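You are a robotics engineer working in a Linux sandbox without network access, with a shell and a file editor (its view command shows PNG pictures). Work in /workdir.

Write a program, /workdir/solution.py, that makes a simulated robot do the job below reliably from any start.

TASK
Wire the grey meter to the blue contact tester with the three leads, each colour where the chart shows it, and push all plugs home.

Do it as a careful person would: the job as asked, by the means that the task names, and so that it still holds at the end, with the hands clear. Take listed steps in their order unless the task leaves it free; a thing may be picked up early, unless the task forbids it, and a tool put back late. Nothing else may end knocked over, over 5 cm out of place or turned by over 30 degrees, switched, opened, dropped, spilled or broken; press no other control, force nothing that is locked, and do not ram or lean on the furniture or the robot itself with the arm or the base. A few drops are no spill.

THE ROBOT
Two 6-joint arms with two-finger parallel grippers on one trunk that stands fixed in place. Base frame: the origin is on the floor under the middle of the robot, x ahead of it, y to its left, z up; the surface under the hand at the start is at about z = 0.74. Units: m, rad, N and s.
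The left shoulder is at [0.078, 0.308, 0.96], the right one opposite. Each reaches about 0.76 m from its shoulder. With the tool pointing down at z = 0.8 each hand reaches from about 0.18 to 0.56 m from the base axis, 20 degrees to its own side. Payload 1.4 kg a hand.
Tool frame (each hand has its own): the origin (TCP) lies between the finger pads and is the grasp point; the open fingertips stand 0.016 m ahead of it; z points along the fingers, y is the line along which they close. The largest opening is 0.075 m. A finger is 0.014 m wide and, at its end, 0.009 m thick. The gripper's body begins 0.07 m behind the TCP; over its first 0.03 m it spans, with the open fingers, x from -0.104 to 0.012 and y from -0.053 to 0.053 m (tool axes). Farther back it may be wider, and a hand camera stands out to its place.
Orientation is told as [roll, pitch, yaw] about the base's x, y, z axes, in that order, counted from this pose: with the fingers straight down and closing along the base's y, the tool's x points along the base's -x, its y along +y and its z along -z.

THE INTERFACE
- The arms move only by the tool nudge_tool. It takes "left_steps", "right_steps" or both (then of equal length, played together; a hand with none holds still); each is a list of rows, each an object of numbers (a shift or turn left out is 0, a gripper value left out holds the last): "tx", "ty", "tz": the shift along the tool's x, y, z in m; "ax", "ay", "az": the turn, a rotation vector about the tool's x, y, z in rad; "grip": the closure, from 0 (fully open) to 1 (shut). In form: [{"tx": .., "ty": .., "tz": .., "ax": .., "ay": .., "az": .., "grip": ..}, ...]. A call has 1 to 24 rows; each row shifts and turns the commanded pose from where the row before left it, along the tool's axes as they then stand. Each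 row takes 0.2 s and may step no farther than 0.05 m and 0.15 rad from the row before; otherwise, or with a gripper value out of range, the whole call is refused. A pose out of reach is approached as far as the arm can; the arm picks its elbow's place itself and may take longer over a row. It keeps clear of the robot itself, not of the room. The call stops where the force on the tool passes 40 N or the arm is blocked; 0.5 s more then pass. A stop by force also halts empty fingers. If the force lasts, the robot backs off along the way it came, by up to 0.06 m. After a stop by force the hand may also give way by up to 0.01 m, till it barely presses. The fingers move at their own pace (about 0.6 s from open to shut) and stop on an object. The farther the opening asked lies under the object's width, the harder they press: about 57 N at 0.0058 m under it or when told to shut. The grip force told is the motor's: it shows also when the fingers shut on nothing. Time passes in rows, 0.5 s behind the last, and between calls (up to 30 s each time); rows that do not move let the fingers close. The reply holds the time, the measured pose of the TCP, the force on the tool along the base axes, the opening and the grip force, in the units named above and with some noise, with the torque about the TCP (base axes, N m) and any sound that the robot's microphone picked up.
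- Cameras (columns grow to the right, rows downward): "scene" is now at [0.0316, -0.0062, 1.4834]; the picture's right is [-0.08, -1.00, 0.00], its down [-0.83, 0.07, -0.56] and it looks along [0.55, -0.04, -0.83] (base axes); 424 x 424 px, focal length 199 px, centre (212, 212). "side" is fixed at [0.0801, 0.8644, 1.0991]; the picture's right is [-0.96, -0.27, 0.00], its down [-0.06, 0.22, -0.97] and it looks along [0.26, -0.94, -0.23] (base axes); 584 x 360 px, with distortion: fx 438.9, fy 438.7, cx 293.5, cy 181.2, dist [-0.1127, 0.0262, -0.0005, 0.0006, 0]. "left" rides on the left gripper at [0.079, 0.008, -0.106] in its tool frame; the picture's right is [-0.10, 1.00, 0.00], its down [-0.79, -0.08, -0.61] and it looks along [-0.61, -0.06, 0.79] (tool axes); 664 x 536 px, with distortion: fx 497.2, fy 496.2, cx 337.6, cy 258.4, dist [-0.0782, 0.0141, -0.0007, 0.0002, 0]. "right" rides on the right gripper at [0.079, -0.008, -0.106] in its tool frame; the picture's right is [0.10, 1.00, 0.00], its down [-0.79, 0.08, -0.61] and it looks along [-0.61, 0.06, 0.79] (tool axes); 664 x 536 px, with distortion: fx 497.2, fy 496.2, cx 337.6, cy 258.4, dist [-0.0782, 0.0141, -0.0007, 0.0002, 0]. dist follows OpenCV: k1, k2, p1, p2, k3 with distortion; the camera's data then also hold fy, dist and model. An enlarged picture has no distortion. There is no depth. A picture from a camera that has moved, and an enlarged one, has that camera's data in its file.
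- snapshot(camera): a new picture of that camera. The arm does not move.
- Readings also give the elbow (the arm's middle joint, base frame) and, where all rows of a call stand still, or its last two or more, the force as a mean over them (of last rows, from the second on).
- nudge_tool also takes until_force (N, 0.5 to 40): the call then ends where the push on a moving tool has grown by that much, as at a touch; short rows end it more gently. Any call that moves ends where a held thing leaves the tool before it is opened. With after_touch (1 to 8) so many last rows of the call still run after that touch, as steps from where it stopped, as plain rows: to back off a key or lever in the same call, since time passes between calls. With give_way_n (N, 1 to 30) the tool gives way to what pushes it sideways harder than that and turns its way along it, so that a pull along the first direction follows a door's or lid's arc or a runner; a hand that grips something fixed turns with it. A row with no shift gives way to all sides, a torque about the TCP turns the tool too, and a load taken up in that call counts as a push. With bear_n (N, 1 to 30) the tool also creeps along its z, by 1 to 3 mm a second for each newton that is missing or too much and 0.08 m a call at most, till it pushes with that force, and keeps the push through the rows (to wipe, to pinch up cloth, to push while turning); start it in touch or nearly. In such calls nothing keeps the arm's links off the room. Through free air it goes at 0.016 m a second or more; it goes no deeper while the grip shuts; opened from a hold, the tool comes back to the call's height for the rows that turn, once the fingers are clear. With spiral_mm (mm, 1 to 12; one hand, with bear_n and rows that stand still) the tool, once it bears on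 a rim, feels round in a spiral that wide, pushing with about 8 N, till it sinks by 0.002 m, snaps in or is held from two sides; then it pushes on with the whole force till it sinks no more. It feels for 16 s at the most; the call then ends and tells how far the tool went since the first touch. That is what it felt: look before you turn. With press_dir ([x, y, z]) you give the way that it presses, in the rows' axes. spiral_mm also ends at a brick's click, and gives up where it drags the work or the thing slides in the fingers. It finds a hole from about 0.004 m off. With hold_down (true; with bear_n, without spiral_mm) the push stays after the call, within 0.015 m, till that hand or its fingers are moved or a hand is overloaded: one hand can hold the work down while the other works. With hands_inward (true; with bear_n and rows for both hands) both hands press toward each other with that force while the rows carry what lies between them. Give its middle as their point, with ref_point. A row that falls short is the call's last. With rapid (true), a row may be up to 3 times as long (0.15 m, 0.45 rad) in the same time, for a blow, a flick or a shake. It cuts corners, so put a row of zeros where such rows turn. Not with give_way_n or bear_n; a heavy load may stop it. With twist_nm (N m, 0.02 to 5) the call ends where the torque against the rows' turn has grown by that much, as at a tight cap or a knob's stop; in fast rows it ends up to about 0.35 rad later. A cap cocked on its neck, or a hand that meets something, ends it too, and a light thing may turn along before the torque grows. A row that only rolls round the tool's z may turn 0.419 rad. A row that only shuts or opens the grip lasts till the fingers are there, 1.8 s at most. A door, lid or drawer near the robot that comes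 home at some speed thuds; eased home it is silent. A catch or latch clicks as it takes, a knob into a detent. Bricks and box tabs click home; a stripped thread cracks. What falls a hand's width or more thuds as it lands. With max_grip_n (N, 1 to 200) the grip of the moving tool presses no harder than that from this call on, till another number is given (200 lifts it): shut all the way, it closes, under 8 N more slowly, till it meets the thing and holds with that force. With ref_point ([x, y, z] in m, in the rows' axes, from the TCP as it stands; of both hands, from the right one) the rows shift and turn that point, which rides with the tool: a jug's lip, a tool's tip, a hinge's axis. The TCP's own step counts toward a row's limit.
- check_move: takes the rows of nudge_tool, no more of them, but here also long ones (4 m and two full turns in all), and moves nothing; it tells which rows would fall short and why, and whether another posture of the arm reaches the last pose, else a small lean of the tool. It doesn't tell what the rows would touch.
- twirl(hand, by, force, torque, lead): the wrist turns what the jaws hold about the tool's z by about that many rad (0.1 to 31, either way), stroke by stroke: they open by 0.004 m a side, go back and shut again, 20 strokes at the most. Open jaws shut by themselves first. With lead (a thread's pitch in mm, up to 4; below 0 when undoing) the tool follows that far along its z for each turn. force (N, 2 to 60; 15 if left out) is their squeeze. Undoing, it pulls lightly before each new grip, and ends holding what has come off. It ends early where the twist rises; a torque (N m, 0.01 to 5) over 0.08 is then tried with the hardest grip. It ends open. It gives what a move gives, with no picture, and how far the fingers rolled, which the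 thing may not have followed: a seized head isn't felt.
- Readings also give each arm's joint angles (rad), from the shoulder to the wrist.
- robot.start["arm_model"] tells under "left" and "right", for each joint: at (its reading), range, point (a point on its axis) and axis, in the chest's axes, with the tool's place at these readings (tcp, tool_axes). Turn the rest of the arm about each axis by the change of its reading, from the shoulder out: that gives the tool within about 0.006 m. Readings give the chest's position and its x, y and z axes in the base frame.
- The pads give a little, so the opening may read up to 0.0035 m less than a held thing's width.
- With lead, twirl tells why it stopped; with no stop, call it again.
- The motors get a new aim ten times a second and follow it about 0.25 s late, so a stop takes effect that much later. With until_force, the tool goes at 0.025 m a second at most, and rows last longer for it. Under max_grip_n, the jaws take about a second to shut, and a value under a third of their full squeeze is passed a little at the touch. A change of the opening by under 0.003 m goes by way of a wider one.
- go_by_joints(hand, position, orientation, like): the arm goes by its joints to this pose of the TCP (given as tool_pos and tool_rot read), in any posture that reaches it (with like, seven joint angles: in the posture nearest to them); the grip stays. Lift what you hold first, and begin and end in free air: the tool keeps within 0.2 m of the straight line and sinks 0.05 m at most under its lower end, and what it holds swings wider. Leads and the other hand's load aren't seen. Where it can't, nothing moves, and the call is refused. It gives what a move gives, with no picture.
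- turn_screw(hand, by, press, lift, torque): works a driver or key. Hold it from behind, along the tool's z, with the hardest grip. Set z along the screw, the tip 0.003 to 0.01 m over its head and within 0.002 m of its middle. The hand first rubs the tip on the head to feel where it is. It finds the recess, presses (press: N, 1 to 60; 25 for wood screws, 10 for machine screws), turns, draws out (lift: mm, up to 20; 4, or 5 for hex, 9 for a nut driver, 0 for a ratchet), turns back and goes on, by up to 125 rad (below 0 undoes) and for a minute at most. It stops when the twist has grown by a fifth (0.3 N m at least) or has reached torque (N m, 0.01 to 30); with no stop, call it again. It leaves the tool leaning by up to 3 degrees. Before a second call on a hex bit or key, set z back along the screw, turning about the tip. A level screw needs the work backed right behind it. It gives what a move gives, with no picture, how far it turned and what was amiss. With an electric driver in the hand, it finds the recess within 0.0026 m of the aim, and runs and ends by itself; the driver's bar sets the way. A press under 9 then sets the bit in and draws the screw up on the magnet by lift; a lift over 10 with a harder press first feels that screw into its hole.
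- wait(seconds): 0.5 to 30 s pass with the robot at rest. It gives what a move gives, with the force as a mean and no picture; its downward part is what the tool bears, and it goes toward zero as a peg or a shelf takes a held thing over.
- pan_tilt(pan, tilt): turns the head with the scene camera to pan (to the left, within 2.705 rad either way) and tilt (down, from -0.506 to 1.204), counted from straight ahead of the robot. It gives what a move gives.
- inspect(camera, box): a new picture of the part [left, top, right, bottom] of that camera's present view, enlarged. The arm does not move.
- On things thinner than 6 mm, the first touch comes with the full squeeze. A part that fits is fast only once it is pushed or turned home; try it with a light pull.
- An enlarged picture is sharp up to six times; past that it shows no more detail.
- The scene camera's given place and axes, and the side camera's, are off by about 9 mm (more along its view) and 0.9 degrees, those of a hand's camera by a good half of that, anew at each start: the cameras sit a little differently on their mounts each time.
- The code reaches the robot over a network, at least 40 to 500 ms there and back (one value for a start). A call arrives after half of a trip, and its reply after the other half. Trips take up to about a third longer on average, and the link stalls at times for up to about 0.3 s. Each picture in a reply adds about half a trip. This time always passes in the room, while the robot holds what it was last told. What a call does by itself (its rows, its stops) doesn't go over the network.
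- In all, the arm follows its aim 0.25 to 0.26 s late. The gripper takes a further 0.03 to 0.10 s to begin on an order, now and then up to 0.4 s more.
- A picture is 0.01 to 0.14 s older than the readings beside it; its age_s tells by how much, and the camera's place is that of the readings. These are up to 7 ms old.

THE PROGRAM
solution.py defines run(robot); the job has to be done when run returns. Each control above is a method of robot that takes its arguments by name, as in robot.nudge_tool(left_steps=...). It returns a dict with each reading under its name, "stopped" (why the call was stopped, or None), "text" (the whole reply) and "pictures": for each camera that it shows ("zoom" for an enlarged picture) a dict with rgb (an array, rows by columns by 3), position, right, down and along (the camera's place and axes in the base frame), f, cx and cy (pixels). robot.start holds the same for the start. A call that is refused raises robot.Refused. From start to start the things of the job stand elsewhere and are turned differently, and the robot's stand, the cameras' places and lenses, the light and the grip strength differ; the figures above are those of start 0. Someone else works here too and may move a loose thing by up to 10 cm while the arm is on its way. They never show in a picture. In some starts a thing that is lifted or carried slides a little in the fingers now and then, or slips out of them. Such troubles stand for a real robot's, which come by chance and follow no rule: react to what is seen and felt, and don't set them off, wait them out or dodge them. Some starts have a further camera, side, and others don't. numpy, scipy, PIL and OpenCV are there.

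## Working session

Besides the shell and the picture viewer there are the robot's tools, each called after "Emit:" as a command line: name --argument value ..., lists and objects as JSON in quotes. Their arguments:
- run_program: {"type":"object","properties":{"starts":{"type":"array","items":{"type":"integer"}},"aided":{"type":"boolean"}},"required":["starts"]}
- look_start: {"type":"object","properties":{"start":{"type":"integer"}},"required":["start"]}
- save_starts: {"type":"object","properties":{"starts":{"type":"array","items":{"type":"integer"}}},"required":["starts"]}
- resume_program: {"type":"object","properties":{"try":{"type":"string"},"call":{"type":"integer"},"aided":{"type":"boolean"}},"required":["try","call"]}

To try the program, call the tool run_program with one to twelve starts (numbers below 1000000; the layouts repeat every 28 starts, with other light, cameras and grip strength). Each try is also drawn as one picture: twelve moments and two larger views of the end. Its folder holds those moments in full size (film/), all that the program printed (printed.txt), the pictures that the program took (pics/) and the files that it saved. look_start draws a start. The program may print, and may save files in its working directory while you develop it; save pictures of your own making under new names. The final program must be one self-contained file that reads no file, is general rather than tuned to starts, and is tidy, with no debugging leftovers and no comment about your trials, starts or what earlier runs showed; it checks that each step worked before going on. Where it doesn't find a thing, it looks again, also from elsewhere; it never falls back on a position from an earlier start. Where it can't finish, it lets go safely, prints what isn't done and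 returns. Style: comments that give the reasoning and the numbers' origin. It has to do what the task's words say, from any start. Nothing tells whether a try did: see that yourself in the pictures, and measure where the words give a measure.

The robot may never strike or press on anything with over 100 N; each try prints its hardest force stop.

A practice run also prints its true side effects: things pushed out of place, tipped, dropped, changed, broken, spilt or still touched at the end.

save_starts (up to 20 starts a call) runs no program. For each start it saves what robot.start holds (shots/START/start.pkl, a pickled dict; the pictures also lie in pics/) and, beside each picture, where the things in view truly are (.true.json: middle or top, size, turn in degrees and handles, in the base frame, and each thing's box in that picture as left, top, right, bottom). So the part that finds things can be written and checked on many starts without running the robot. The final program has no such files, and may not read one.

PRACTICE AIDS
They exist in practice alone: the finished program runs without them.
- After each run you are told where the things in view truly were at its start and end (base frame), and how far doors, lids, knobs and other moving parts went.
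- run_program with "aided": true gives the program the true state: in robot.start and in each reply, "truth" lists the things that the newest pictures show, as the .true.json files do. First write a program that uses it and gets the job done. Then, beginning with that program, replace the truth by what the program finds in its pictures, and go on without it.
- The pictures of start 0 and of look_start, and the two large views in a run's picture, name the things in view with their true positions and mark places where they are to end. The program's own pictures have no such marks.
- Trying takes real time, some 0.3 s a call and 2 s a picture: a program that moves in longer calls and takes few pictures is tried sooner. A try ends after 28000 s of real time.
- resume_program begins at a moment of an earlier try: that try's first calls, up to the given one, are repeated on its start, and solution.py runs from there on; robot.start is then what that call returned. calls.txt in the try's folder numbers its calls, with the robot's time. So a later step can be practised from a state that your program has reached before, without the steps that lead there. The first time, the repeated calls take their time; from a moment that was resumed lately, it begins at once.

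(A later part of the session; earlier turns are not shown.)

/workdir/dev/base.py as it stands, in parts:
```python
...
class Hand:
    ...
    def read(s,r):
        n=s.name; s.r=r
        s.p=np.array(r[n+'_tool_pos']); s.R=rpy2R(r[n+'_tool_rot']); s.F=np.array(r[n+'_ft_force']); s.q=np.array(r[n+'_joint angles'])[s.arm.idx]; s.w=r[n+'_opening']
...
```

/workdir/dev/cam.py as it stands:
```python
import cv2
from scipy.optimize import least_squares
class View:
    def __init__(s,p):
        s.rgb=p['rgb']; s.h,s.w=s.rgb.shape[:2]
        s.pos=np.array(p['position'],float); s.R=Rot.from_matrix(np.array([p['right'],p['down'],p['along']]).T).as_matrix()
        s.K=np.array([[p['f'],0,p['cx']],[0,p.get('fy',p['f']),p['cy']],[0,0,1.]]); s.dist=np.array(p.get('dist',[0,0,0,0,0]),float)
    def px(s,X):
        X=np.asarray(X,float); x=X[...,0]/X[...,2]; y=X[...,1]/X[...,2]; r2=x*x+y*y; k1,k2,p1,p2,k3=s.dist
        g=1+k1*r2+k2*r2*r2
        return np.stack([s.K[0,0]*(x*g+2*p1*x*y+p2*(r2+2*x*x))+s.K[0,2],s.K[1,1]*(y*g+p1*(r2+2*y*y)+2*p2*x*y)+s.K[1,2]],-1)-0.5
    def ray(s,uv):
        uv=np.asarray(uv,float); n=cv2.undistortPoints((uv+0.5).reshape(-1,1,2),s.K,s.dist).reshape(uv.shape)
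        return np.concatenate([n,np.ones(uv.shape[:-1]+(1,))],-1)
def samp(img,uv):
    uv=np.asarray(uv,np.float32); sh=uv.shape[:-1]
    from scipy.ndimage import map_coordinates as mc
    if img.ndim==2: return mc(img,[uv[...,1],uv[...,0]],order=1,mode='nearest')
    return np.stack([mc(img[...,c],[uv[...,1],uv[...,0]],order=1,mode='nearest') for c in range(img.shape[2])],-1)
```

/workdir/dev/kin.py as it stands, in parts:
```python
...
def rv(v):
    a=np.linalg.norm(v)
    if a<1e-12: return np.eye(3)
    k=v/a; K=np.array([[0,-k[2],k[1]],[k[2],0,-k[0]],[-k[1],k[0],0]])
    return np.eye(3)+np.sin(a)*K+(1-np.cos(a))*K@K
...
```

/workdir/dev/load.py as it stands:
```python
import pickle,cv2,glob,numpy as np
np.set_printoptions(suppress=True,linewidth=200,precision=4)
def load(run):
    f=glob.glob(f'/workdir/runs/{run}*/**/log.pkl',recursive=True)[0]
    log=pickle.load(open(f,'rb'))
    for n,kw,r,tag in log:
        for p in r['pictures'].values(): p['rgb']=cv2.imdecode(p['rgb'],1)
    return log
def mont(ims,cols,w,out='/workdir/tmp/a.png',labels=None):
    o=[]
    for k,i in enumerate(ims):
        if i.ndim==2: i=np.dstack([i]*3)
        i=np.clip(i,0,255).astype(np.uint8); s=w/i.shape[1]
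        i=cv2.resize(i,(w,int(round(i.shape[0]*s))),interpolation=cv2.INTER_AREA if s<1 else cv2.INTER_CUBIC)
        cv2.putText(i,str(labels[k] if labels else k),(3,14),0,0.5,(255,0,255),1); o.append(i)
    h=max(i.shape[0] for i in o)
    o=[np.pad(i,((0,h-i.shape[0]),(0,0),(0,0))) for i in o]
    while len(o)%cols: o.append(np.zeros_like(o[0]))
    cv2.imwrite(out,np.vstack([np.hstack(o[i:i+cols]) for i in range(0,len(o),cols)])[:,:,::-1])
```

View /workdir/tmp/a.png

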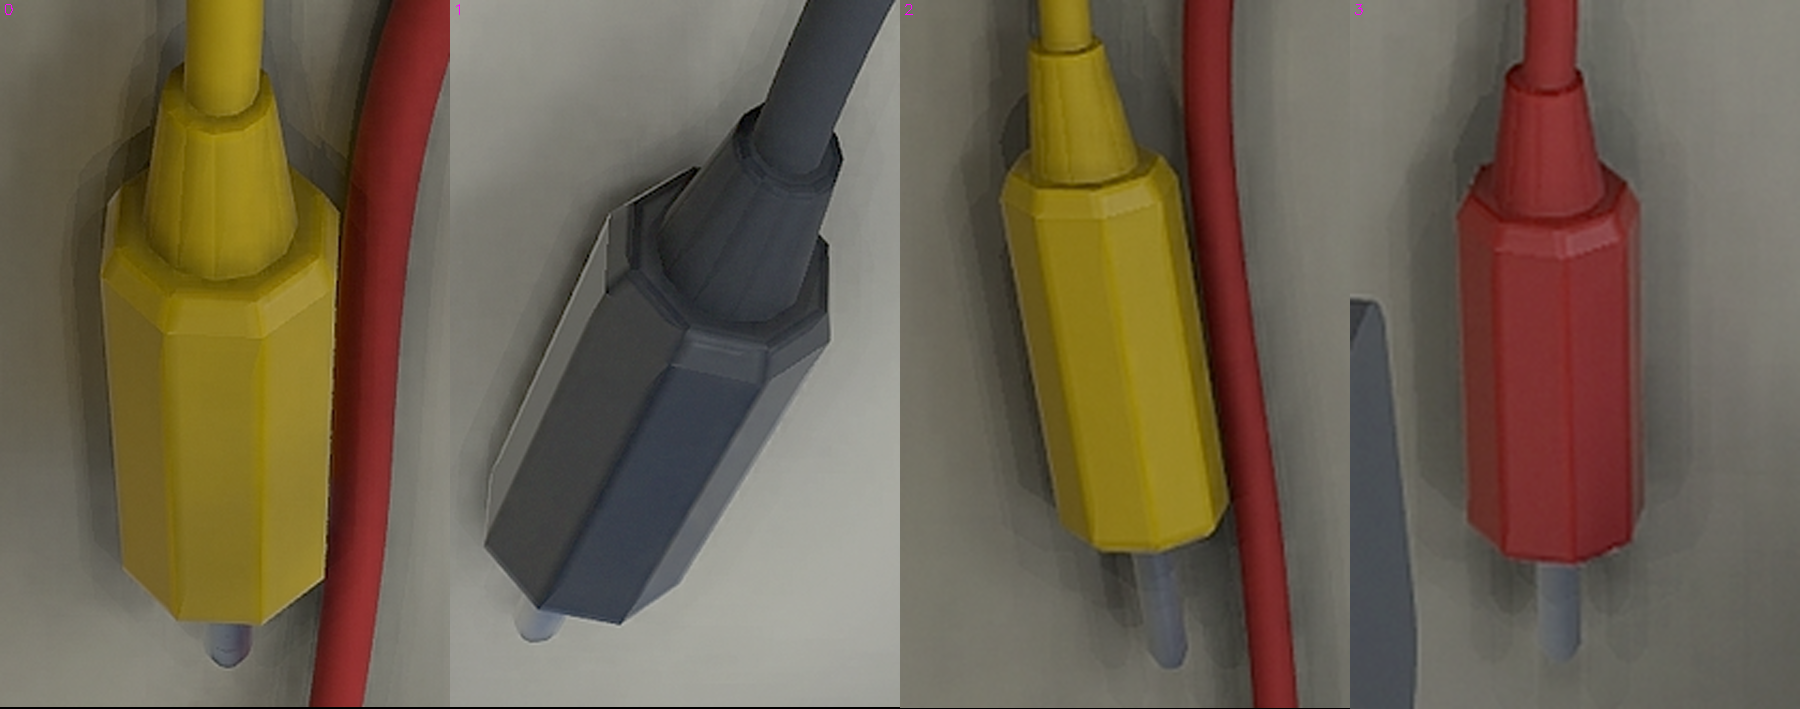

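```bash
cd /workdir; cat > tmp/fp3.py <<'E'
import sys,json; sys.path.insert(0,'dev')
from load import *
exec(open('dev/kin.py').read()); exec(open('dev/cam.py').read())
log=load('005')
v0=View(log[65][2]['pictures']['zoom'])
v1=View({**json.load(open('runs/003_start0/pics/005_zoom.json')),'rgb':cv2.imread('runs/003_start0/pics/005_zoom.png')})
A=(np.array([(179,621),(262,624),(123,569),(325,577),(163,335),(262,336),(102,276),(335,281),(175,295),(258,297),(122,247),(322,250),(220,132),(163,98),(274,98),(222,280),(147,235),(298,235),(228,667)])+.5)/2.143+[230,150]-.5
B=(np.array([(1097,549),(1158,552),(1061,522),(1214,535),(1037,218),(1101,217),(1003,198),(1165,207),(1044,191),(1096,190),(0,0),(0,0),(1062,52),(1029,46),(1100,44),(1085,183),(1031,172),(1139,170),(1168,668)])-[900,0]+.5)/3+[200,50]-.5
def model(d,view):
    L,Lc,a,Lt,r1,r0,Lp=d; t=np.tan(np.pi/8)
    o=lambda x,a:[(x,-a*t,a),(x,a*t,a),(x,-a,a*t),(x,a,a*t)]
    s,c=np.sin(view),np.cos(view)
    return np.array(o(0,6.5)+o(-L,6.5)+o(-L-Lc,a)+[(-L-Lc-Lt,0,r1),(-L-Lc-Lt,-r1,0),(-L-Lc-Lt,r1,0),(-L-Lc,0,r0),(-L-Lc,-r0,0),(-L-Lc,r0,0),(Lp-1.5+1.5*s,0,1.5*c)])/1000
def f(x):
    o=[]
    for v,P,y,e in((v0,A,x[7:13],.6),(v1,B,x[13:],1.1)):
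        X=model(x[:7],e)@rv(y[:3]).T+np.array([.433,-.339,.7465])+y[3:]/1000
        r=v.px((X-v.pos)@v.R)-P
        if P is B: r[10:12]=0
        o.append(r.ravel())
    return np.concatenate(o)
s=least_squares(f,np.r_[30,2,5.5,11,3,4.2,12,np.zeros(12)],loss='soft_l1'); print(s.x, np.abs(s.fun).mean()); print(s.fun.reshape(-1,2).round(1).T)
E
python3 tmp/fp3.py
```

```text
[ 28.0876   1.7769   5.3845   9.7459   2.8414   4.1999  13.704    0.012   -0.0339   0.0843  -7.6752  -3.573   11.7673   0.0134  -0.0343   0.0829 -15.0545   3.9141  19.4798] 0.9120426483668701
[[-0.   0.5  0.4 -0.2  1.8  1.2  0.5  0.5  0.3 -0.4  0.1 -2.3 -1.5  1.3 -0.1 -2.1 -0.3 -0.4 -0.5 -1.   0.3 -0.4  0.5 -0.3  1.  -0.6 -0.4 -0.7  0.7  0.   0.  -1.4  0.7  1.1 -3.7  1.3  0.3  0.1]
 [-0.1  0.   0.4  0.3 -1.4 -0.2  0.4  2.1  0.1  0.6  1.2  3.1  0.9 -2.5 -0.8  0.1 -6.9 -4.4 -0.4 -0.1 -0.8  2.4 -1.1 -0.4  0.4  0.4 -1.6 -0.3  0.4  0.   0.   1.8 -0.3  0.8  0.8 -1.9 -0.6  0.4]]
```

```bash
cd /workdir; mkdir -p src; cat > src/10_geometry.py <<'E'
import itertools

import cv2
import numpy as np
from scipy.ndimage import gaussian_filter1d, map_coordinates
from scipy.optimize import least_squares
from scipy.spatial.transform import Rotation

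MM = 0.001
DEG = np.pi / 180
UP = np.array([0.0, 0.0, 1.0])
TABLE = 0.74                          # height of the work surface, from the robot's description

# The boxes' make, measured in pictures. A box's frame lies in the middle of its row of sockets:
# x into the box, y to the left, z up.
SOCKET_Y = np.array([67.5, 22.5, -22.5, -67.5]) * MM      # left to right, as on the chart
SOCKET_Z = TABLE + 45 * MM
RING = 8.6 * MM                       # radius of the dark disc round each hole
BOX_HALF_WIDTH, BOX_DEPTH = 100 * MM, 130 * MM
BOX_TOP = {"meter": 72 * MM, "tester": 35 * MM}           # above the sockets

# The plugs' make. A plug's frame lies on its axis at the front of its body, x along the pin.
FLAT = 6.7 * MM                       # half the width of the eight-sided body
BODY, BEVEL, TAIL, PIN = 29 * MM, 1.9 * MM, 10.1 * MM, 14.2 * MM
BEVEL_FLAT, TAIL_RADII, CABLE = 5.55 * MM, (4.35 * MM, 2.95 * MM), 2.1 * MM


# ---------------------------------------------------------------- poses (4 x 4 matrices)

def turn(vector):
    return cv2.Rodrigues(np.asarray(vector, float))[0]


def turn_of(matrix):
    return Rotation.from_matrix(matrix).as_rotvec()


def pose(rotation=np.eye(3), place=(0, 0, 0)):
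    result = np.eye(4)
    result[:3, :3], result[:3, 3] = rotation, place
    return result


def shift(x=0.0, y=0.0, z=0.0):
    return pose(place=(x, y, z))


def twist(six):
    """The pose of a rotation vector followed by a shift."""
    return pose(turn(six[:3]), six[3:6])


def inverse(frame):
    return pose(frame[:3, :3].T, -frame[:3, :3].T @ frame[:3, 3])


def apply(frame, points):
    return np.asarray(points, float) @ frame[:3, :3].T + frame[:3, 3]


def level(place, heading):
    return pose(turn(UP * heading), place)


def heading_of(frame):
    return np.arctan2(frame[1, 0], frame[0, 0])


def distance(a, b):
    return np.linalg.norm(a[:3, 3] - b[:3, 3])


def unit(vectors):
    return vectors / (np.linalg.norm(vectors, axis=-1, keepdims=True) + 1e-12)


def leaning(lean):
    """The tool's axes with the fingers pointing down and, by lean, toward +x."""
    return turn([0, -lean, 0]) @ np.diag([-1.0, 1.0, -1.0])


E
cat > src/20_view.py <<'E'
# ---------------------------------------------------------------- pictures

class View:
    """A picture with its lens and the best known pose of its camera."""

    def __init__(self, picture, frame=None):
        self.rgb = picture["rgb"].astype(np.float32)
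        self.size = np.array(self.rgb.shape[1::-1])
        self.focal = np.array([picture["f"], picture.get("fy", picture["f"])])
        self.centre = np.array([picture["cx"], picture["cy"]]) - 0.5      # pixel middles are whole
        self.dist = np.array(picture.get("dist", np.zeros(5)), float)
        axes = np.array([picture["right"], picture["down"], picture["along"]]).T
        told = pose(Rotation.from_matrix(axes).as_matrix(), picture["position"])
        self.frame = told if frame is None else frame

    def pixels(self, points):
        local = apply(inverse(self.frame), points)
        depth = np.maximum(local[..., 2], 1e-3)
        x, y = local[..., 0] / depth, local[..., 1] / depth
        k1, k2, p1, p2, _ = self.dist
        r2 = np.minimum(x * x + y * y, 2.0)       # the lens model does not hold far outside
        radial = 1 + k1 * r2 + k2 * r2 * r2
        bent = np.stack([x * radial + 2 * p1 * x * y + p2 * (r2 + 2 * x * x),
                         y * radial + 2 * p2 * x * y + p1 * (r2 + 2 * y * y)], -1)
        return bent * self.focal + self.centre

    def rays(self, pixels):
        """Directions through the pixels, scaled to a depth of 1."""
        flat = (np.asarray(pixels, float) - self.centre) / self.focal
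        flat = cv2.undistortPoints(flat.reshape(-1, 1, 2), np.eye(3), self.dist).reshape(flat.shape)
        return np.concatenate([flat, np.ones_like(flat[..., :1])], -1) @ self.frame[:3, :3].T

    def on_plane(self, pixels, point, normal):
        rays, eye = self.rays(pixels), self.frame[:3, 3]
        return eye + rays * ((point - eye) @ normal / (rays @ normal))[..., None]

    def inside(self, pixels, border=0):
        return np.all((pixels >= border) & (pixels <= self.size - 1 - border), -1)

    def flatten(self, points, image=None):
        """The picture resampled on a grid of points, and which of these it shows."""
        pixels = self.pixels(points).astype(np.float32)
        flat = cv2.remap(self.rgb if image is None else image, pixels[..., 0], pixels[..., 1],
                         cv2.INTER_LINEAR, borderMode=cv2.BORDER_REPLICATE)
        return flat, self.inside(pixels)

    def box_round(self, points):
        """The box [left, top, right, bottom] to enlarge so that it shows these points."""
        pixels = self.pixels(points).reshape(-1, 2)
        share = np.clip((np.ptp(pixels, axis=0) / self.size).max(), 1 / 6, 1)     # sharp up to 6x
        span = self.size * share
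        corner = np.clip((pixels.min(0) + pixels.max(0) - span) / 2, 0, self.size - span)
        return [int(round(value)) for value in (*corner, *(corner + span))]


def sample(image, pixels):
    where = [pixels[..., 1], pixels[..., 0]]
    if image.ndim == 2:
        return map_coordinates(image, where, order=1, mode="nearest")
    return np.stack([sample(image[..., i], pixels) for i in range(image.shape[2])], -1)


def grid(frame, axis_a, values_a, axis_b, values_b):
    """Points of a plane of the frame: rows run along axis_a, columns along axis_b."""
    local = np.zeros((len(values_a), len(values_b), 3))
    local[..., axis_a], local[..., axis_b] = np.meshgrid(values_a, values_b, indexing="ij")
    return apply(frame, local)


def mean_under(image, mask):
    return cv2.filter2D(image, -1, (mask / mask.sum()).astype(np.float32),
                        borderType=cv2.BORDER_REPLICATE)


def peaks(score, least, spacing, most):
    """(row, column, value) of the highest points of a score picture, best first."""
    score, found = score.astype(np.float32), []
    while len(found) < most and score.max() > least:
        row, column = np.unravel_index(score.argmax(), score.shape)
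        found.append((row, column, float(score[row, column])))
        cv2.circle(score, (int(column), int(row)), int(spacing), float(least) - 1, -1)
    return found


def summit(profiles):
    """Where each profile (last axis) is highest, to a fraction of a step, and how high."""
    top = np.clip(profiles.argmax(-1), 1, profiles.shape[-1] - 2)[..., None]
    a, b, c = (np.take_along_axis(profiles, top + i, -1)[..., 0] for i in (-1, 0, 1))
    return top[..., 0] + np.clip(0.5 * (a - c) / np.minimum(a - 2 * b + c, -1e-9), -1, 1), b


def colour_match(rgb, neutral, colour):
    """0 to 1: how much each pixel has a lead's colour. Ratios to a neutral surface in the same
    picture take out light and colour cast. The ramps lie between the leads' own values (log ratios
    of 1.1 and more) and those of shadows, brass and the robot's dark grey."""
    red, green, blue = np.moveaxis(np.log((rgb + 8) / (neutral + 8)), -1, 0)
    value, low, high = {"red": (red - np.maximum(green, blue), 0.25, 0.65),
                        "yellow": (np.minimum(red, green) - blue, 0.35, 0.85),
                        "black": (-np.maximum(np.maximum(red, green), blue), 0.45, 0.95)}[colour]
    return np.clip((value - low) / (high - low), 0, 1).astype(np.float32)


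E
cat > tmp/tips.py <<'E'
import sys,json; sys.path.insert(0,'dev')
from load import *
for f in ['10_geometry','20_view']: exec(open(f'src/{f}.py').read())
log=load('005')
ims=[]
def tips(v,near):
    g=v.rgb.max(2); out=[]
    for u in near:
        x0,y0=int(u[0])-45,int(u[1])-50; c=g[y0:y0+100,x0:x0+90]; big=cv2.resize(c,None,fx=4,fy=4,interpolation=cv2.INTER_CUBIC)
        th=(np.median(c[:20])+np.percentile(c,10))/2
        n,lab=cv2.connectedComponents((big<th).astype(np.uint8)); k=np.bincount(lab[-1])[1:].argmax()+1
        yy,xx=np.nonzero(lab==k); top=yy.min(); sel=yy<top+16
        p=np.array([xx[sel].mean(),top-.5]); out.append((p+.5)/4-.5+[x0,y0]); im=np.dstack([big]*3)*1.5; cv2.circle(im,(int(p[0]),int(p[1])),3,(255,0,0)); ims.append(im)
    return np.array(out)
for i in (42,45,48):
    r=log[i-1][2]; v=View(log[i][2]['pictures']['right']); T=pose(Rotation.from_euler('xyz',r['right_tool_rot']).as_matrix()@leaning(0),r['right_tool_pos'])
    v.frame=inverse(T)@v.frame; w=r['right_opening']
    if i==42: print(v.frame)
    near=v.pixels([[.0065,s*(w/2+.001),.016] for s in(-1,1)])
    t=tips(v,near); ry=v.rays(t); print(w,near.ravel(),t.ravel()); 
    d=ry/ -ry[:,:1]; print(d.ravel(), np.diff(d[:,1]), d[:,1].mean())
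mont(ims,6,250)
E
python3 tmp/tips.py
```

```text
[[ 0.0966 -0.7877 -0.6085  0.0799]
 [ 0.9953  0.0762  0.0594 -0.0071]
 [-0.0004 -0.6113  0.7914 -0.1074]
 [ 0.      0.      0.      1.    ]]
0.075 [202.2781 187.6019 467.6123 209.6965] [158.1143 136.5    472.5844 226.    ]
[-1.     -0.7208  2.1039 -1.      0.6163  1.5643] [1.337] -0.052249915560494464
0.0451 [254.7421 193.2132 417.8152 206.7117] [228.3162 157.25   419.35   221.25  ]
[-1.     -0.3741  1.9495 -1.      0.4083  1.5625] [0.7824] 0.017132506423575306
0.014 [310.093  196.5144 365.6048 201.0986] [350.2005 177.75   405.6588 177.25  ]
[-1.      0.1542  1.8591 -1.      0.3964  1.9072] [0.2423] 0.27530915968802244
```

View /workdir/tmp/a.png

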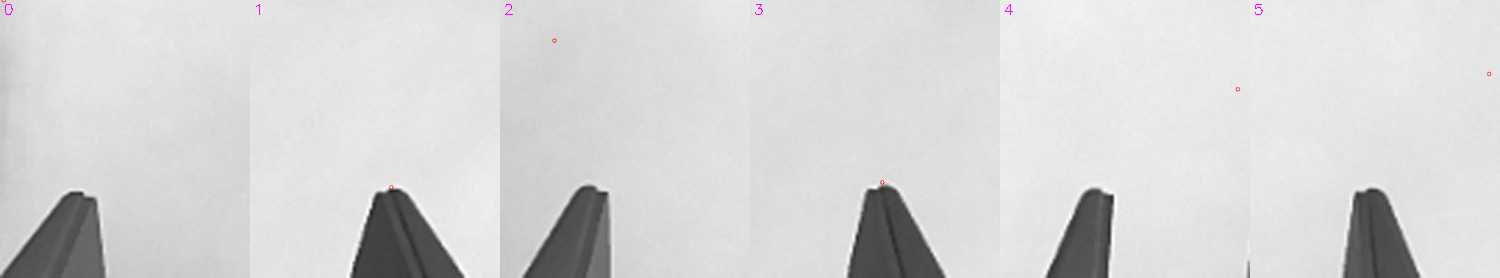

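```bash
cd /workdir; sed -i 's/np.percentile(c,10)/np.percentile(c,3)/; s/sel=yy<top+16/sel=yy<top+SEL/; s/^ims=\[\]/ims=[];SEL=int(sys.argv[1])/' tmp/tips.py; for s in 5 24; do python3 tmp/tips.py $s | tail -6; done
```

```text
0.075 [202.2781 187.6019 467.6123 209.6965] [183.825  205.25   473.3705 226.5   ]
[-1.     -0.4658  1.5459 -1.      0.6187  1.5612] [1.0844] 0.07646045911763968
0.0451 [254.7421 193.2132 417.8152 206.7117] [240.29   209.25   420.3214 222.    ]
[-1.     -0.2596  1.5456 -1.      0.4114  1.5579] [0.671] 0.07591361479050845
0.014 [310.093  196.5144 365.6048 201.0986] [298.4396 213.25   363.7449 218.25  ]
[-1.     -0.045   1.5521 -1.      0.1981  1.5538] [0.2431] 0.07656185417490939
0.075 [202.2781 187.6019 467.6123 209.6965] [184.2546 205.25   472.7974 226.5   ]
[-1.     -0.4642  1.5461 -1.      0.6164  1.5609] [1.0806] 0.07605586675592757
0.0451 [254.7421 193.2132 417.8152 206.7117] [240.7882 209.25   419.4087 222.    ]
[-1.     -0.2578  1.5459 -1.      0.4079  1.5573] [0.6657] 0.07502197914096004
0.014 [310.093  196.5144 365.6048 201.0986] [299.1447 213.25   363.0092 218.25  ]
[-1.     -0.0424  1.5524 -1.      0.1953  1.5534] [0.2377] 0.076464325878768
```

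```bash
cd /workdir; cat > tmp/tips2.py <<'E'
import sys,json; sys.path.insert(0,'dev')
from load import *
for f in ['10_geometry','20_view']: exec(open(f'src/{f}.py').read())
def tips(v,near):
    g=v.rgb.max(2); out=[]
    for u in near:
        x0,y0=int(u[0])-60,int(u[1])-60; c=g[y0:y0+120,x0:x0+120]; big=cv2.resize(c,None,fx=4,fy=4,interpolation=cv2.INTER_CUBIC)
        if np.percentile(c[:30],5)<1.6*np.percentile(c,3): return None
        th=(np.median(c[:20])+np.percentile(c,3))/2
        n,lab=cv2.connectedComponents((big<th).astype(np.uint8)); k=np.bincount(lab[-1],minlength=2)[1:].argmax()+1
        yy,xx=np.nonzero(lab==k); top=yy.min(); sel=yy<top+5
        p=np.array([xx[sel].mean(),top-.5]); out.append((p+.5)/4-.5+[x0,y0])
    return np.array(out)
res=[]
for s in range(28):
  r=pickle.load(open(f'shots/{s}/start.pkl','rb'))
  for h in('left','right'):
    v=View(r['pictures'][h]); T=pose(Rotation.from_euler('xyz',r[h+'_tool_rot']).as_matrix()@leaning(0),r[h+'_tool_pos'])
    v.frame=inverse(T)@v.frame; w=r[h+'_opening']
    near=v.pixels([[.0065,s*(w/2+.001),.008] for s in(-1,1)])
    t=tips(v,near)
    if t is None: continue
    ry=v.rays(t); d=ry/np.linalg.norm(ry[:,[0,2]],axis=1)[:,None]; D=(w+.0036)/(d[1,1]-d[0,1]); m=(v.frame[:3,3]+d.mean(0)*D)*1000
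    print(s,h,v.rgb.shape[:2],v.focal,(v.frame[:3,3]*1000).round(1),m.round(1),((d[1]-d[0])*D*1000).round(1)); res.append(m)
print(np.median(res,0))
E
python3 tmp/tips2.py
```

```text
0 right (536, 664) [497.2 496.2] [  79.9   -7.2 -107.2] [11.2  0.6 16. ] [-15.   78.6  -8.4]
1 left (536, 664) [497.2 496.2] [  79.2    8.5 -107.1] [ 4.7  2.  13.8] [ 0.1 78.7  0. ]
1 right (536, 664) [497.2 496.2] [  80.2   -7.2 -107.3] [ 5.3 -0.3 22.3] [ 0.8 78.6  0.5]
2 right (536, 664) [497.2 496.2] [  79.9   -6.8 -106.9] [ 1.9  4.  12.9] [-0.2 78.5 -0.2]
3 left (536, 664) [497.2 496.2] [  80.     7.6 -107.3] [ 7.9  5.7 14.2] [ 0.1 78.8  0. ]
3 right (536, 664) [497.2 496.2] [  79.5   -8.7 -107.1] [-0.1  8.4 39. ] [-7.3 78.5 -4. ]
4 left (536, 664) [497.2 496.2] [  79.2    7.  -107.2] [21.3 -6.4 -7.5] [-4.5 78.6 -2.6]
5 left (536, 664) [497.2 496.2] [  78.7    8.7 -107. ] [-3.5  6.8 20.7] [-0.  78.5 -0. ]
6 left (536, 664) [497.2 496.2] [  78.6    7.9 -106.9] [-2.3  4.8 15.4] [-0.4 78.5 -0.3]
6 right (536, 664) [497.2 496.2] [  79.1   -6.9 -107.1] [10.9  8.3 20.7] [-13.3  78.5  -7.1]
7 left (536, 664) [497.2 496.2] [  78.9    7.2 -107.3] [ 2.4 -2.1  9. ] [-0.3 78.7 -0.2]
7 right (536, 664) [497.2 496.2] [  78.7   -7.4 -107.2] [10.  -4.5 21.3] [12.9 78.5  6.9]
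9 left (536, 664) [497.2 496.2] [  79.     8.  -106.9] [22.4  5.3 -4.2] [11.1 79.   6.1]
9 right (536, 664) [497.2 496.2] [  79.    -7.1 -107. ] [ 6.5  1.7 16.9] [ 0.1 78.5  0.1]
10 left (536, 664) [497.2 496.2] [  80.     8.4 -107. ] [12.2  1.   9.8] [-0.5 78.4 -0.3]
10 right (536, 664) [497.2 496.2] [  80.3   -8.1 -107.2] [ 8.4 -7.2 12.6] [ 0.5 78.6  0.3]
12 left (536, 664) [497.2 496.2] [  79.8    8.3 -106.9] [ 7.8  0.7 15.5] [ 0.3 78.7  0.2]
13 left (536, 664) [497.2 496.2] [  79.4    6.9 -107.3] [9.  1.3 6.7] [-0.4 78.8 -0.2]
13 right (536, 664) [497.2 496.2] [  78.7   -7.5 -107. ] [14.  -0.   3.3] [ 0.2 78.4  0.1]
14 left (536, 664) [497.2 496.2] [  79.1    7.8 -106.8] [ 9.2  2.9 12.1] [-0.6 78.9 -0.3]
15 left (536, 664) [497.2 496.2] [  80.1    7.2 -106.8] [ 4.2 -4.  20.3] [ 0.1 78.6  0.1]
15 right (536, 664) [497.2 496.2] [  79.2   -8.6 -107.2] [ 3.6 -2.  14.9] [ 0.2 78.3  0.1]
16 left (536, 664) [497.2 496.2] [  79.9    7.4 -106.7] [10.4 -0.9  4.3] [ 0.  78.8  0. ]
18 right (536, 664) [497.2 496.2] [  78.9   -6.8 -107.1] [20.   5.9 -9.2] [ 1.6 78.4  0.9]
19 left (536, 664) [497.2 496.2] [  80.2    8.2 -106.8] [ 8.8 -2.7 13. ] [ 0.2 78.7  0.1]
19 right (536, 664) [497.2 496.2] [  80.    -8.3 -106.8] [ 8.  -1.5 12.3] [-0.3 78.9 -0.2]
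20 right (536, 664) [497.2 496.2] [  80.3   -8.5 -107.2] [18.3  6.9  6.7] [13.8 78.6  7.5]
21 right (536, 664) [497.2 496.2] [  80.3   -7.7 -107.2] [ 7.6 -2.9  7.5] [-0.2 78.6 -0.1]
22 left (536, 664) [497.2 496.2] [  79.8    8.6 -107.4] [11.7 -0.5 11.7] [-0.  78.7 -0. ]
22 right (536, 664) [497.2 496.2] [  80.5   -7.9 -107.2] [13.4 -0.4  2.5] [-0.4 78.7 -0.2]
23 left (536, 664) [497.2 496.2] [  79.1    8.6 -106.7] [ 1.5  4.2 13.9] [-0.2 78.5 -0.1]
24 left (536, 664) [497.2 496.2] [  79.7    7.  -107.1] [ 0.3 -3.9 18. ] [ 0.2 78.7  0.1]
24 right (536, 664) [497.2 496.2] [  78.5   -8.  -107.4] [-28.6   3.9 108.8] [ 5.7 78.8  2.8]
25 left (536, 664) [497.2 496.2] [  78.7    7.7 -107.2] [ 3.2  7.2 24.3] [ 0.2 78.7  0.1]
25 right (536, 664) [497.2 496.2] [  79.2   -6.9 -107.3] [3.8 3.8 9.7] [-0.2 78.6 -0.1]
26 left (536, 664) [497.2 496.2] [  79.3    7.8 -107. ] [-1.4 -2.1 23.7] [ 0.1 78.6  0. ]
26 right (536, 664) [497.2 496.2] [  78.9   -7.  -107.1] [-0.6  1.1 19.2] [-0.1 78.6 -0.1]
27 left (536, 664) [497.2 496.2] [  80.3    7.9 -107. ] [ 5.5  0.5 16.2] [ 0.3 78.5  0.2]
27 right (536, 664) [497.2 496.2] [  80.    -8.5 -107. ] [ 6.9  4.3 13.8] [-0.1 78.4 -0. ]
[ 7.5598  0.9608 13.7527]
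```

```bash
cd /workdir; cat > src/30_boxes.py <<'E'
# ---------------------------------------------------------------- seeing the boxes

def socket_rows(view, middle, reach):
    """(score, frame) of every row of four dark discs at the sockets' height, best first."""
    span = np.arange(-reach, reach, MM)
    points = grid(shift(middle[0], middle[1], SOCKET_Z), 0, span, 1, span)
    flat, shown = view.flatten(points)
    light = np.log(flat.max(2) + 10)
    # On this level plane an upright disc is drawn out along the line of sight by 1 / slope.
    sight = np.r_[middle[:2], SOCKET_Z] - view.frame[:3, 3]
    slope, along = -sight[2] / np.linalg.norm(sight[:2]), unit(sight[:2])
    x, y = np.mgrid[-30:31, -30:31]
    a, b = (x * along[0] + y * along[1]) * slope, y * along[0] - x * along[1]
    radius, sector = np.hypot(a, b), np.floor(np.arctan2(a, b) / (np.pi / 3)) % 6
    # A disc (8.6 mm) is darker than the face in every direction, which a letter or a lead is not.
    around = np.min([mean_under(light, (radius > 10.5) & (radius < 13) & (sector == i))
                     for i in range(6)], axis=0)
    within = np.max([mean_under(light, (radius > 3) & (radius < 7) & (sector // 2 == i))
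                     for i in range(3)], axis=0)
    found = peaks((around - within) * shown, 0.2, 15, 40)
    spots = np.array([points[row, column] for row, column, _ in found]).reshape(-1, 3)
    rows = []
    for i, j in itertools.combinations(range(len(spots)), 2):
        # The pitch is 45 mm; a hand camera that is not yet levelled misjudges it by up to a fifth.
        if 108 * MM < np.linalg.norm(spots[i] - spots[j]) < 165 * MM:
            gaps = np.linalg.norm(np.linspace(spots[i], spots[j], 4)[:, None] - spots, axis=2)
            if gaps.min(1).max() < 4 * MM:
                four = gaps.argmin(1)
                centre, inward = spots[four].mean(0), unit(np.cross(spots[i] - spots[j], UP))
                if inward @ (centre - view.frame[:3, 3]) < 0:
                    inward, four = -inward, four[::-1]
                frame = level(centre, np.arctan2(inward[1], inward[0]))
                rows.append((min(found[k][2] for k in four), frame, view.pixels(spots[four])))
    return sorted(rows, key=lambda row: -row[0])


def face_name(view, frame):
    """Which box a face belongs to, by the colour between its sockets."""
    between = apply(frame, [[0, y, z] for y in (-45 * MM, 0, 45 * MM) for z in (-8 * MM, 0)])
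    red, _, blue = np.median(sample(view.rgb, view.pixels(between)), axis=0)
    return "tester" if blue > 1.8 * red else "meter"      # about 3 for the blue, 1.1 for the grey


def fit_frame(view, frame, model, pixels, scale, slack):
    """The frame that puts the model's points on these pixels. Points off by much more than scale
    count little; slack (rad, m) is how far the given frame is trusted."""
    def misses(six):
        off = (view.pixels(apply(frame @ twist(six), model)) - pixels) / scale
        soft = off / (1 + (off ** 2).sum(1, keepdims=True)) ** 0.4
        return np.r_[soft.ravel(), six / np.repeat(slack, 3)]
    return frame @ twist(least_squares(misses, np.zeros(6), x_scale=np.repeat(slack, 3)).x)


def fit_rings(view, frame, pixels):
    """A face's full pose from the outlines of its four discs, or None if they do not fit."""
    centres = np.c_[np.zeros(4), SOCKET_Y, np.zeros(4)]
    frame = fit_frame(view, frame, centres, pixels, 3.0, (0.1, 0.05))
    angles = np.linspace(0, 2 * np.pi, 48, endpoint=False)
    spokes = np.c_[0 * angles, np.cos(angles), np.sin(angles)]
    for reach in (2.5 * MM, 1.5 * MM, 1.2 * MM):
        radii = RING + np.linspace(-reach, reach, 41)
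        lines = centres[:, None, None] + spokes[None, :, None] * radii[None, None, :, None]
        # Blue is the channel in which both faces are lighter than the discs.
        profiles = sample(view.rgb[..., 2], view.pixels(apply(frame, lines)))
        edge, _ = summit(gaussian_filter1d(profiles, 3, order=1))
        rim = centres[:, None] + spokes * np.interp(edge, np.arange(41), radii)[..., None]
        seen = view.pixels(apply(frame, rim))

        def misses(x):                # blur moves the outline alike all round: x[6] takes that up
            face = frame @ twist(x)
            local = apply(inverse(face), view.on_plane(seen, face[:3, 3], face[:3, 0]))
            return (np.linalg.norm(local - centres[:, None], axis=2) - RING - x[6]).ravel() / (0.1 * MM)
        fit = least_squares(misses, np.zeros(7), loss="cauchy", x_scale=[0.01] * 3 + [MM] * 4)
        frame = frame @ twist(fit.x)
    return frame if np.abs(fit.fun).reshape(4, -1).mean(1).max() < 2.5 else None


class Face:
    """A box's front as first seen, cut into patches. Once plugs and fingers hide the discs, the
    lettering still tells where the face is."""

    STEP = MM / 3
    HALF = 18                         # a patch is 12 mm wide: about one letter

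    def __init__(self, view, frame):
        self.heights = np.arange(32 * MM, -42 * MM, -self.STEP)
        self.widths = np.arange(95 * MM, -95 * MM, -self.STEP)
        flat, shown = view.flatten(grid(frame, 2, self.heights, 1, self.widths))
        self.image = cv2.GaussianBlur(flat.mean(2), (0, 0), 1.0)
        size = 2 * self.HALF + 1
        whole = cv2.erode(shown.astype(np.uint8), np.ones((size, size)), borderValue=0)
        detail = cv2.cornerMinEigenVal(self.image, size - 10) * whole
        self.spots = [spot[:2] for spot in peaks(detail, 0.12 * detail.max(), 16, 90)]

    def matches(self, view, frame, reach):
        """The patches that show again within reach of where the frame puts them."""
        pad, half = int(reach / self.STEP), self.HALF
        heights = self.heights[0] - self.STEP * np.arange(-pad, len(self.heights) + pad)
        widths = self.widths[0] - self.STEP * np.arange(-pad, len(self.widths) + pad)
        flat, shown = view.flatten(grid(frame, 2, heights, 1, widths))
        image = cv2.GaussianBlur(flat.mean(2), (0, 0), 1.0)
        model, seen = [], []
        for row, column in self.spots:
            patch = self.image[row - half:row + half + 1, column - half:column + half + 1]
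            window = image[row - half:row + half + 2 * pad + 1, column - half:column + half + 2 * pad + 1]
            score = cv2.matchTemplate(window, patch, cv2.TM_CCOEFF_NORMED)
            i, j = np.unravel_index(score.argmax(), score.shape)
            whole = shown[row + i - half:row + i + half + 1, column + j - half:column + j + half + 1].all()
            if score[i, j] > 0.8 and whole and 0 < min(i, j) and max(i, j) < 2 * pad:
                model.append([0, self.widths[column], self.heights[row]])
                seen.append([0, self.widths[column] - self.STEP * (summit(score[i])[0] - pad),
                             self.heights[row] - self.STEP * (summit(score[:, j])[0] - pad)])
        return np.reshape(model, (-1, 3)), np.reshape(seen, (-1, 3))

    def track(self, view, frame, reach):
        """The face's pose, if it lies within reach of this frame; else None."""
        pixel = np.linalg.norm(frame[:3, 3] - view.frame[:3, 3]) / view.focal[0]
        for reach, scale in ((reach, 1.5 * MM), (3 * MM, 0.4 * MM), (1.5 * MM, 0.15 * MM)):
            model, seen = self.matches(view, frame, reach)
            if len(model) < 8:
                return None
            pixels = view.pixels(apply(frame, seen))
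            # Discs and letters repeat, so start from the shift that most patches agree on.
            moves = seen - model
            agree = np.linalg.norm(moves[:, None] - moves, axis=2) < 4 * MM
            frame = frame @ shift(*np.median(moves[agree[agree.sum(1).argmax()]], axis=0))
            frame = fit_frame(view, frame, model, pixels, scale / pixel, (3 * DEG, 20 * MM))
        good = np.linalg.norm(view.pixels(apply(frame, model)) - pixels, axis=1) * pixel < 0.35 * MM
        # A pose needs points that are spread both ways over the face.
        if good.sum() < 8 or np.any(np.ptp(model[good, 1:], axis=0) < (40 * MM, 15 * MM)):
            return None
        return frame


E
cat > src/40_plugs.py <<'E'
# ---------------------------------------------------------------- seeing the plugs

def solid(rings, sides):
    """Corners and edges of a convex prism with these (x, half width) rings. Each edge comes with the
    outward normals of its two faces."""
    angles = (np.arange(sides) + 0.5) * 2 * np.pi / sides
    circle = np.c_[0 * angles, np.cos(angles), np.sin(angles)] / np.cos(np.pi / sides)
    corners = np.array([circle * half + [x, 0, 0] for x, half in rings])
    after = np.roll(corners, -1, axis=1)
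    normals = unit(np.cross(corners[1:] - corners[:-1], after[:-1] - corners[:-1]))
    ends = np.tile([[[1.0, 0, 0]]], (1, sides, 1))
    faces = np.concatenate([ends, normals, -ends])
    round_edges = np.stack([corners, after, faces[:-1], faces[1:]], 2)
    long_edges = np.stack([corners[:-1], corners[1:], normals, np.roll(normals, 1, axis=1)], 2)
    return corners.reshape(-1, 3), np.concatenate([round_edges, long_edges]).reshape(-1, 4, 3)


REAR = -BODY - BEVEL
BODY_CORNERS, BODY_EDGES = solid([(0, FLAT), (-BODY, FLAT), (REAR, BEVEL_FLAT)], 8)
TAIL_CORNERS, TAIL_EDGES = solid([(REAR, TAIL_RADII[0]), (REAR - TAIL, TAIL_RADII[1])], 16)
LEAD_CORNERS, _ = solid([(REAR - TAIL, CABLE), (REAR - TAIL - 10 * MM, CABLE)], 8)


def hull_mask(shape, *point_sets):
    mask = np.zeros(shape, np.uint8)
    for points in point_sets:
        cv2.fillConvexPoly(mask, cv2.convexHull(np.round(points * 8).astype(np.int32)), 1, shift=3)
    return mask


def plug_candidates(match, sight, headings, most):
    """(score, row, column, heading) of plugs in a colour match on a level grid of 1 mm whose rows run
    along x. A plug is coloured over its body and tail and not beside or ahead of them, which tells
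    it from a lead or a patch of that colour, and tells its front from its rear."""
    scores = []
    for heading in headings:
        def drawn(*solids):           # as the camera throws them on the plane of their axis
            turned = [apply(level([0, 0, 0], heading) @ shift(BODY / 2), part) for part in solids]
            flat = [part[:, :2] - part[:, 2:] * sight[:2] / sight[2] for part in turned]
            return hull_mask((121, 121), *[part[:, ::-1] / MM + 60 for part in flat])
        body, whole = drawn(BODY_CORNERS), drawn(BODY_CORNERS, TAIL_CORNERS, LEAD_CORNERS)
        away = cv2.distanceTransform(1 - whole, cv2.DIST_L2, 3)
        near_body = cv2.distanceTransform(1 - body, cv2.DIST_L2, 3) < 8
        core = cv2.erode(body, np.ones((3, 3)))
        tail = drawn(TAIL_CORNERS) & (1 - cv2.dilate(body, np.ones((3, 3))))
        score = mean_under(match, core) - mean_under(match, (away > 1.5) & (away < 5.5) & near_body)
        if tail.any():
            score = 0.75 * score + 0.25 * np.minimum(score + 0.2, mean_under(match, tail))
        scores.append(score)
    scores = np.array(scores)
    return [(value, row, column, headings[scores[:, row, column].argmax()])
            for row, column, value in peaks(scores.max(0), 0.45, 14, most)]


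def plug_marks(view, frame):
    """Short pieces of the edges that the camera sees of a plug at this pose: their ends in the
    plug's frame, their normals in the picture, and which of them lie on its outline."""
    eye = apply(inverse(frame), view.frame[:3, 3])
    pieces, outline = [], []
    for edges, inner in ((BODY_EDGES, True), (TAIL_EDGES, False)):
        facing = np.einsum("eij,ej->ei", edges[:, 2:], eye - edges[:, 0]) > 0
        for (a, b, _, _), count in zip(edges, facing.sum(1)):
            if count == 1 or (count == 2 and inner):
                cuts = np.linspace(a, b, int(np.linalg.norm(a - b) / (3.5 * MM)) + 2)
                pieces += zip(cuts[:-1], cuts[1:])
                outline += [(count == 1, inner)] * (len(cuts) - 1)
    pieces, (outline, of_body) = np.array(pieces), np.array(outline).T
    ends = view.pixels(apply(frame, pieces))
    middles, normals = ends.mean(1), unit(ends[:, 1] - ends[:, 0]) @ [[0, 1], [-1, 0]]
    body, tail, lead = (view.pixels(apply(frame, part))
                        for part in (BODY_CORNERS, TAIL_CORNERS, LEAD_CORNERS))
    centres = np.where(of_body[:, None], body.mean(0), tail.mean(0))
    normals *= np.sign(((middles - centres) * normals).sum(1, keepdims=True))

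    def covered(part):
        hull = cv2.convexHull(part.astype(np.float32))
        return np.array([cv2.pointPolygonTest(hull, tuple(map(float, m)), True) > -2 for m in middles])
    hidden = covered(lead) | np.where(of_body, covered(tail), covered(body))
    keep = ~hidden & view.inside(middles, 6) & (np.linalg.norm(ends[:, 1] - ends[:, 0], axis=1) > 2)
    return pieces[keep], normals[keep], outline[keep]


def fit_plug(view, match, frame, slack, reaches, blocked=None):
    """Draw a plug's pose onto the edges in the picture: first its outline onto the colour's border,
    then all edges onto the steepest change nearby. slack (3 rad, 3 m, in the plug's axes) is how far
    the given pose is trusted. Returns the pose and the share of the outline that was found."""
    first, slack, six = frame, np.asarray(slack), np.zeros(6)
    pixel = distance(frame, view.frame) / view.focal[0]
    for reach in reaches:
        pieces, normals, outline = plug_marks(view, frame)
        spots = apply(frame, pieces[:, :1] + np.linspace(0.15, 0.85, 6)[:, None] * np.diff(pieces, axis=1))
        offsets = np.arange(-1.0, 1.01, 0.05) * max(reach / pixel, 2.0)
        lines = view.pixels(spots)[:, :, None] + normals[:, None, None] * offsets[:, None]
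        blur = max(0.8 / (offsets[1] - offsets[0]), 1.0)
        drop = -gaussian_filter1d(sample(match, lines).mean(1), 2 * blur, order=1) * 5 * blur
        change = np.linalg.norm(gaussian_filter1d(sample(view.rgb, lines).mean(1), blur, axis=1, order=1),
                                axis=2) * 2.5 * blur
        near = np.exp(-0.5 * (offsets / offsets[-1]) ** 2)
        if reach > 0.9 * MM:
            where, height = summit(drop * near)
            weight = np.clip(height / 0.5, 0, 1) * outline
        else:
            where, height = summit(change * near)
            weight = np.clip((height - 2) / 12, 0, 1) * np.where(outline, 1, 0.6)
        weight *= (where > 1) & (where < len(offsets) - 2)
        if blocked is not None:
            weight *= sample(blocked, lines[:, :, len(offsets) // 2]).max(1) < 0.5
        model = pieces.mean(1)
        target = view.pixels(apply(frame, model)) + normals * np.interp(where, np.arange(41), offsets)[:, None]
        scale = max(reach / 5 / pixel, 0.4)

        def gaps(six):
            return ((view.pixels(apply(first @ twist(six), model)) - target) * normals).sum(1)

        def misses(six):
            off = gaps(six) / scale
            return np.r_[weight * off / (1 + off ** 2) ** 0.4, six / slack]
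        six = least_squares(misses, six, x_scale=[0.01] * 3 + [MM] * 3, xtol=1e-4, ftol=1e-4).x
        frame = first @ twist(six)
    found = weight * np.exp(-0.5 * (gaps(six) / max(0.15 * MM / pixel, 0.6)) ** 2)
    return frame, found[outline].mean(), found.mean()


E
cat > tmp/t1.py <<'E'
import sys,json,time; sys.path.insert(0,'dev')
from load import *
for f in ['10_geometry','20_view','30_boxes','40_plugs']: exec(open(f'src/{f}.py').read())
log=load('005')
ims=[]
def draw(v,fr,crop=True,k=3):
    pcs,n,o=plug_marks(v,fr); e=v.pixels(apply(fr,pcs)); c=e.reshape(-1,2); lo=np.maximum(c.min(0)-25,0).astype(int); hi=(c.max(0)+25).astype(int)
    im=cv2.resize((255*(v.rgb[lo[1]:hi[1],lo[0]:hi[0]]/255)**.7).astype(np.uint8),None,fx=k,fy=k,interpolation=cv2.INTER_CUBIC)
    for (a,b),oo in zip(e,o):
        m=((a+b)/2-lo+.5)*k-.5; d=(b-a)*k*.2; cv2.line(im,tuple(((m-d)*16).astype(int)),tuple(((m+d)*16).astype(int)),(0,255,0) if oo else (0,255,255),1,cv2.LINE_AA,4)
    return im
if __name__=='__main__':
  for i,col,xy in [(59,'black',(.411,-.2)),(60,'black',(.411,-.2)),(64,'yellow',(.417,-.341)),(65,'yellow',(.417,-.341)),(64,'red',(.493,-.329))]:
    v=View(list(log[i][2]['pictures'].values())[0]); v.frame=pose(turn(np.radians([-1.8,.7,2.1]))@v.frame[:3,:3],v.frame[:3,3]+[0,-.003,-.007])
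    t0=time.time()
    span=np.arange(-60,60)*MM; pts=grid(shift(*xy,TABLE+FLAT),0,span,1,span); flat,shown=v.flatten(pts)
    neutral=np.median(flat[shown],0); m=colour_match(v.rgb,neutral,col); fm=v.flatten(pts,m)[0]*shown
    c=plug_candidates(fm,np.r_[xy,TABLE+FLAT]-v.frame[:3,3],np.arange(0,360,10)*DEG,3)
    print(i,neutral,[(round(a,2),pts[r,cc].round(3),round(h/DEG)) for a,r,cc,h in c],time.time()-t0)
    a,r,cc,h=c[0]; fr=level(pts[r,cc],h)@shift(BODY/2)
    best=[]
    for roll in(0,15,-15):
        f2,q,q2=fit_plug(v,m,fr@twist([roll*DEG,0,0,0,0,0]),[.3,.05,.3,.03,.03,.012],np.array([4,2.5,1.2,.7,.5,.4])*MM)
        print('   ',(apply(f2,[-.0135,0,0])*1000).round(1),Rotation.from_matrix(f2[:3,:3]).as_euler('xyz',degrees=True).round(1),round(q,2),round(q2,2)); best.append((q2,f2))
    ims.append(draw(v,max(best,key=lambda b:b[0])[1],k=3 if i in(60,65) else 6)); print(time.time()-t0)
  mont(ims,5,380)
E
python3 tmp/t1.py
```

```text
59 [116.2124 115.5625 104.5425] [(0.9, array([ 0.406, -0.2  ,  0.747]), 350), (0.77, array([ 0.392, -0.198,  0.747]), 170), (0.59, array([ 0.434, -0.141,  0.747]), 220)] 1.374309778213501
    [ 405.1 -200.3  746.4] [ -5.8  -1.5 -13.4] 0.6 0.37
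    [ 410.4 -198.6  743.2] [ 38.4  -0.9 -10.2] 0.84 0.49
    [ 403.1 -200.2  747.4] [-17.8   0.6 -11.5] 0.61 0.44
1.871908187866211
60 [99.9375 99.8076 90.6855] [(0.9, array([ 0.406, -0.2  ,  0.747]), 350), (0.77, array([ 0.392, -0.198,  0.747]), 170), (0.57, array([ 0.42 , -0.201,  0.747]), 0)] 1.2840912342071533
    [ 412.5 -199.2  740.3] [ -4.8  -2.5 -13.8] 0.53 0.31
    [ 404.8 -199.8  745.7] [21.9  0.8 -9.9] 0.67 0.38
    [ 397.9 -199.9  752.1] [-5.6  4.5 -8.4] 0.68 0.44
1.8388984203338623
64 [117.1045 113.375   99.25  ] [(0.93, array([ 0.414, -0.344,  0.747]), 10), (0.78, array([ 0.4  , -0.347,  0.747]), 190), (0.64, array([ 0.428, -0.343,  0.747]), 10)] 1.2489540576934814
    [ 412.7 -344.9  747.3] [-0.5  0.1  7.1] 0.97 0.68
    [ 412.8 -344.9  747.2] [-0.3  0.   7.1] 0.97 0.68
    [ 416.2 -344.9  744.9] [-13.8  -1.1   6.8] 0.9 0.51
1.6426215171813965
65 [107.4375 103.1641  89.6924] [(0.94, array([ 0.414, -0.344,  0.747]), 10), (0.78, array([ 0.4  , -0.347,  0.747]), 190), (0.66, array([ 0.428, -0.343,  0.747]), 10)] 1.2995996475219727
    [ 413.3 -344.9  747.1] [-1.1 -0.2  7. ] 0.92 0.64
    [ 413.3 -344.9  747.1] [-1.1 -0.2  7. ] 0.92 0.64
    [ 413.2 -344.9  747.1] [-1.1 -0.2  7. ] 0.92 0.63
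1.87620210647583
64 [98.4531 91.2969 81.9688] [(0.95, array([ 0.491, -0.332,  0.747]), 0), (0.8, array([ 0.477, -0.333,  0.747]), 180), (0.65, array([ 0.505, -0.331,  0.747]), 0)] 1.3583064079284668
    [ 493.1 -332.3  744.9] [-1.5 -0.5  0.1] 0.91 0.61
    [ 493.1 -332.3  744.9] [-1.4 -0.5  0.1] 0.91 0.61
    [ 493.5 -332.3  744.7] [-2.2 -0.6  0. ] 0.9 0.61
1.8054096698760986
```

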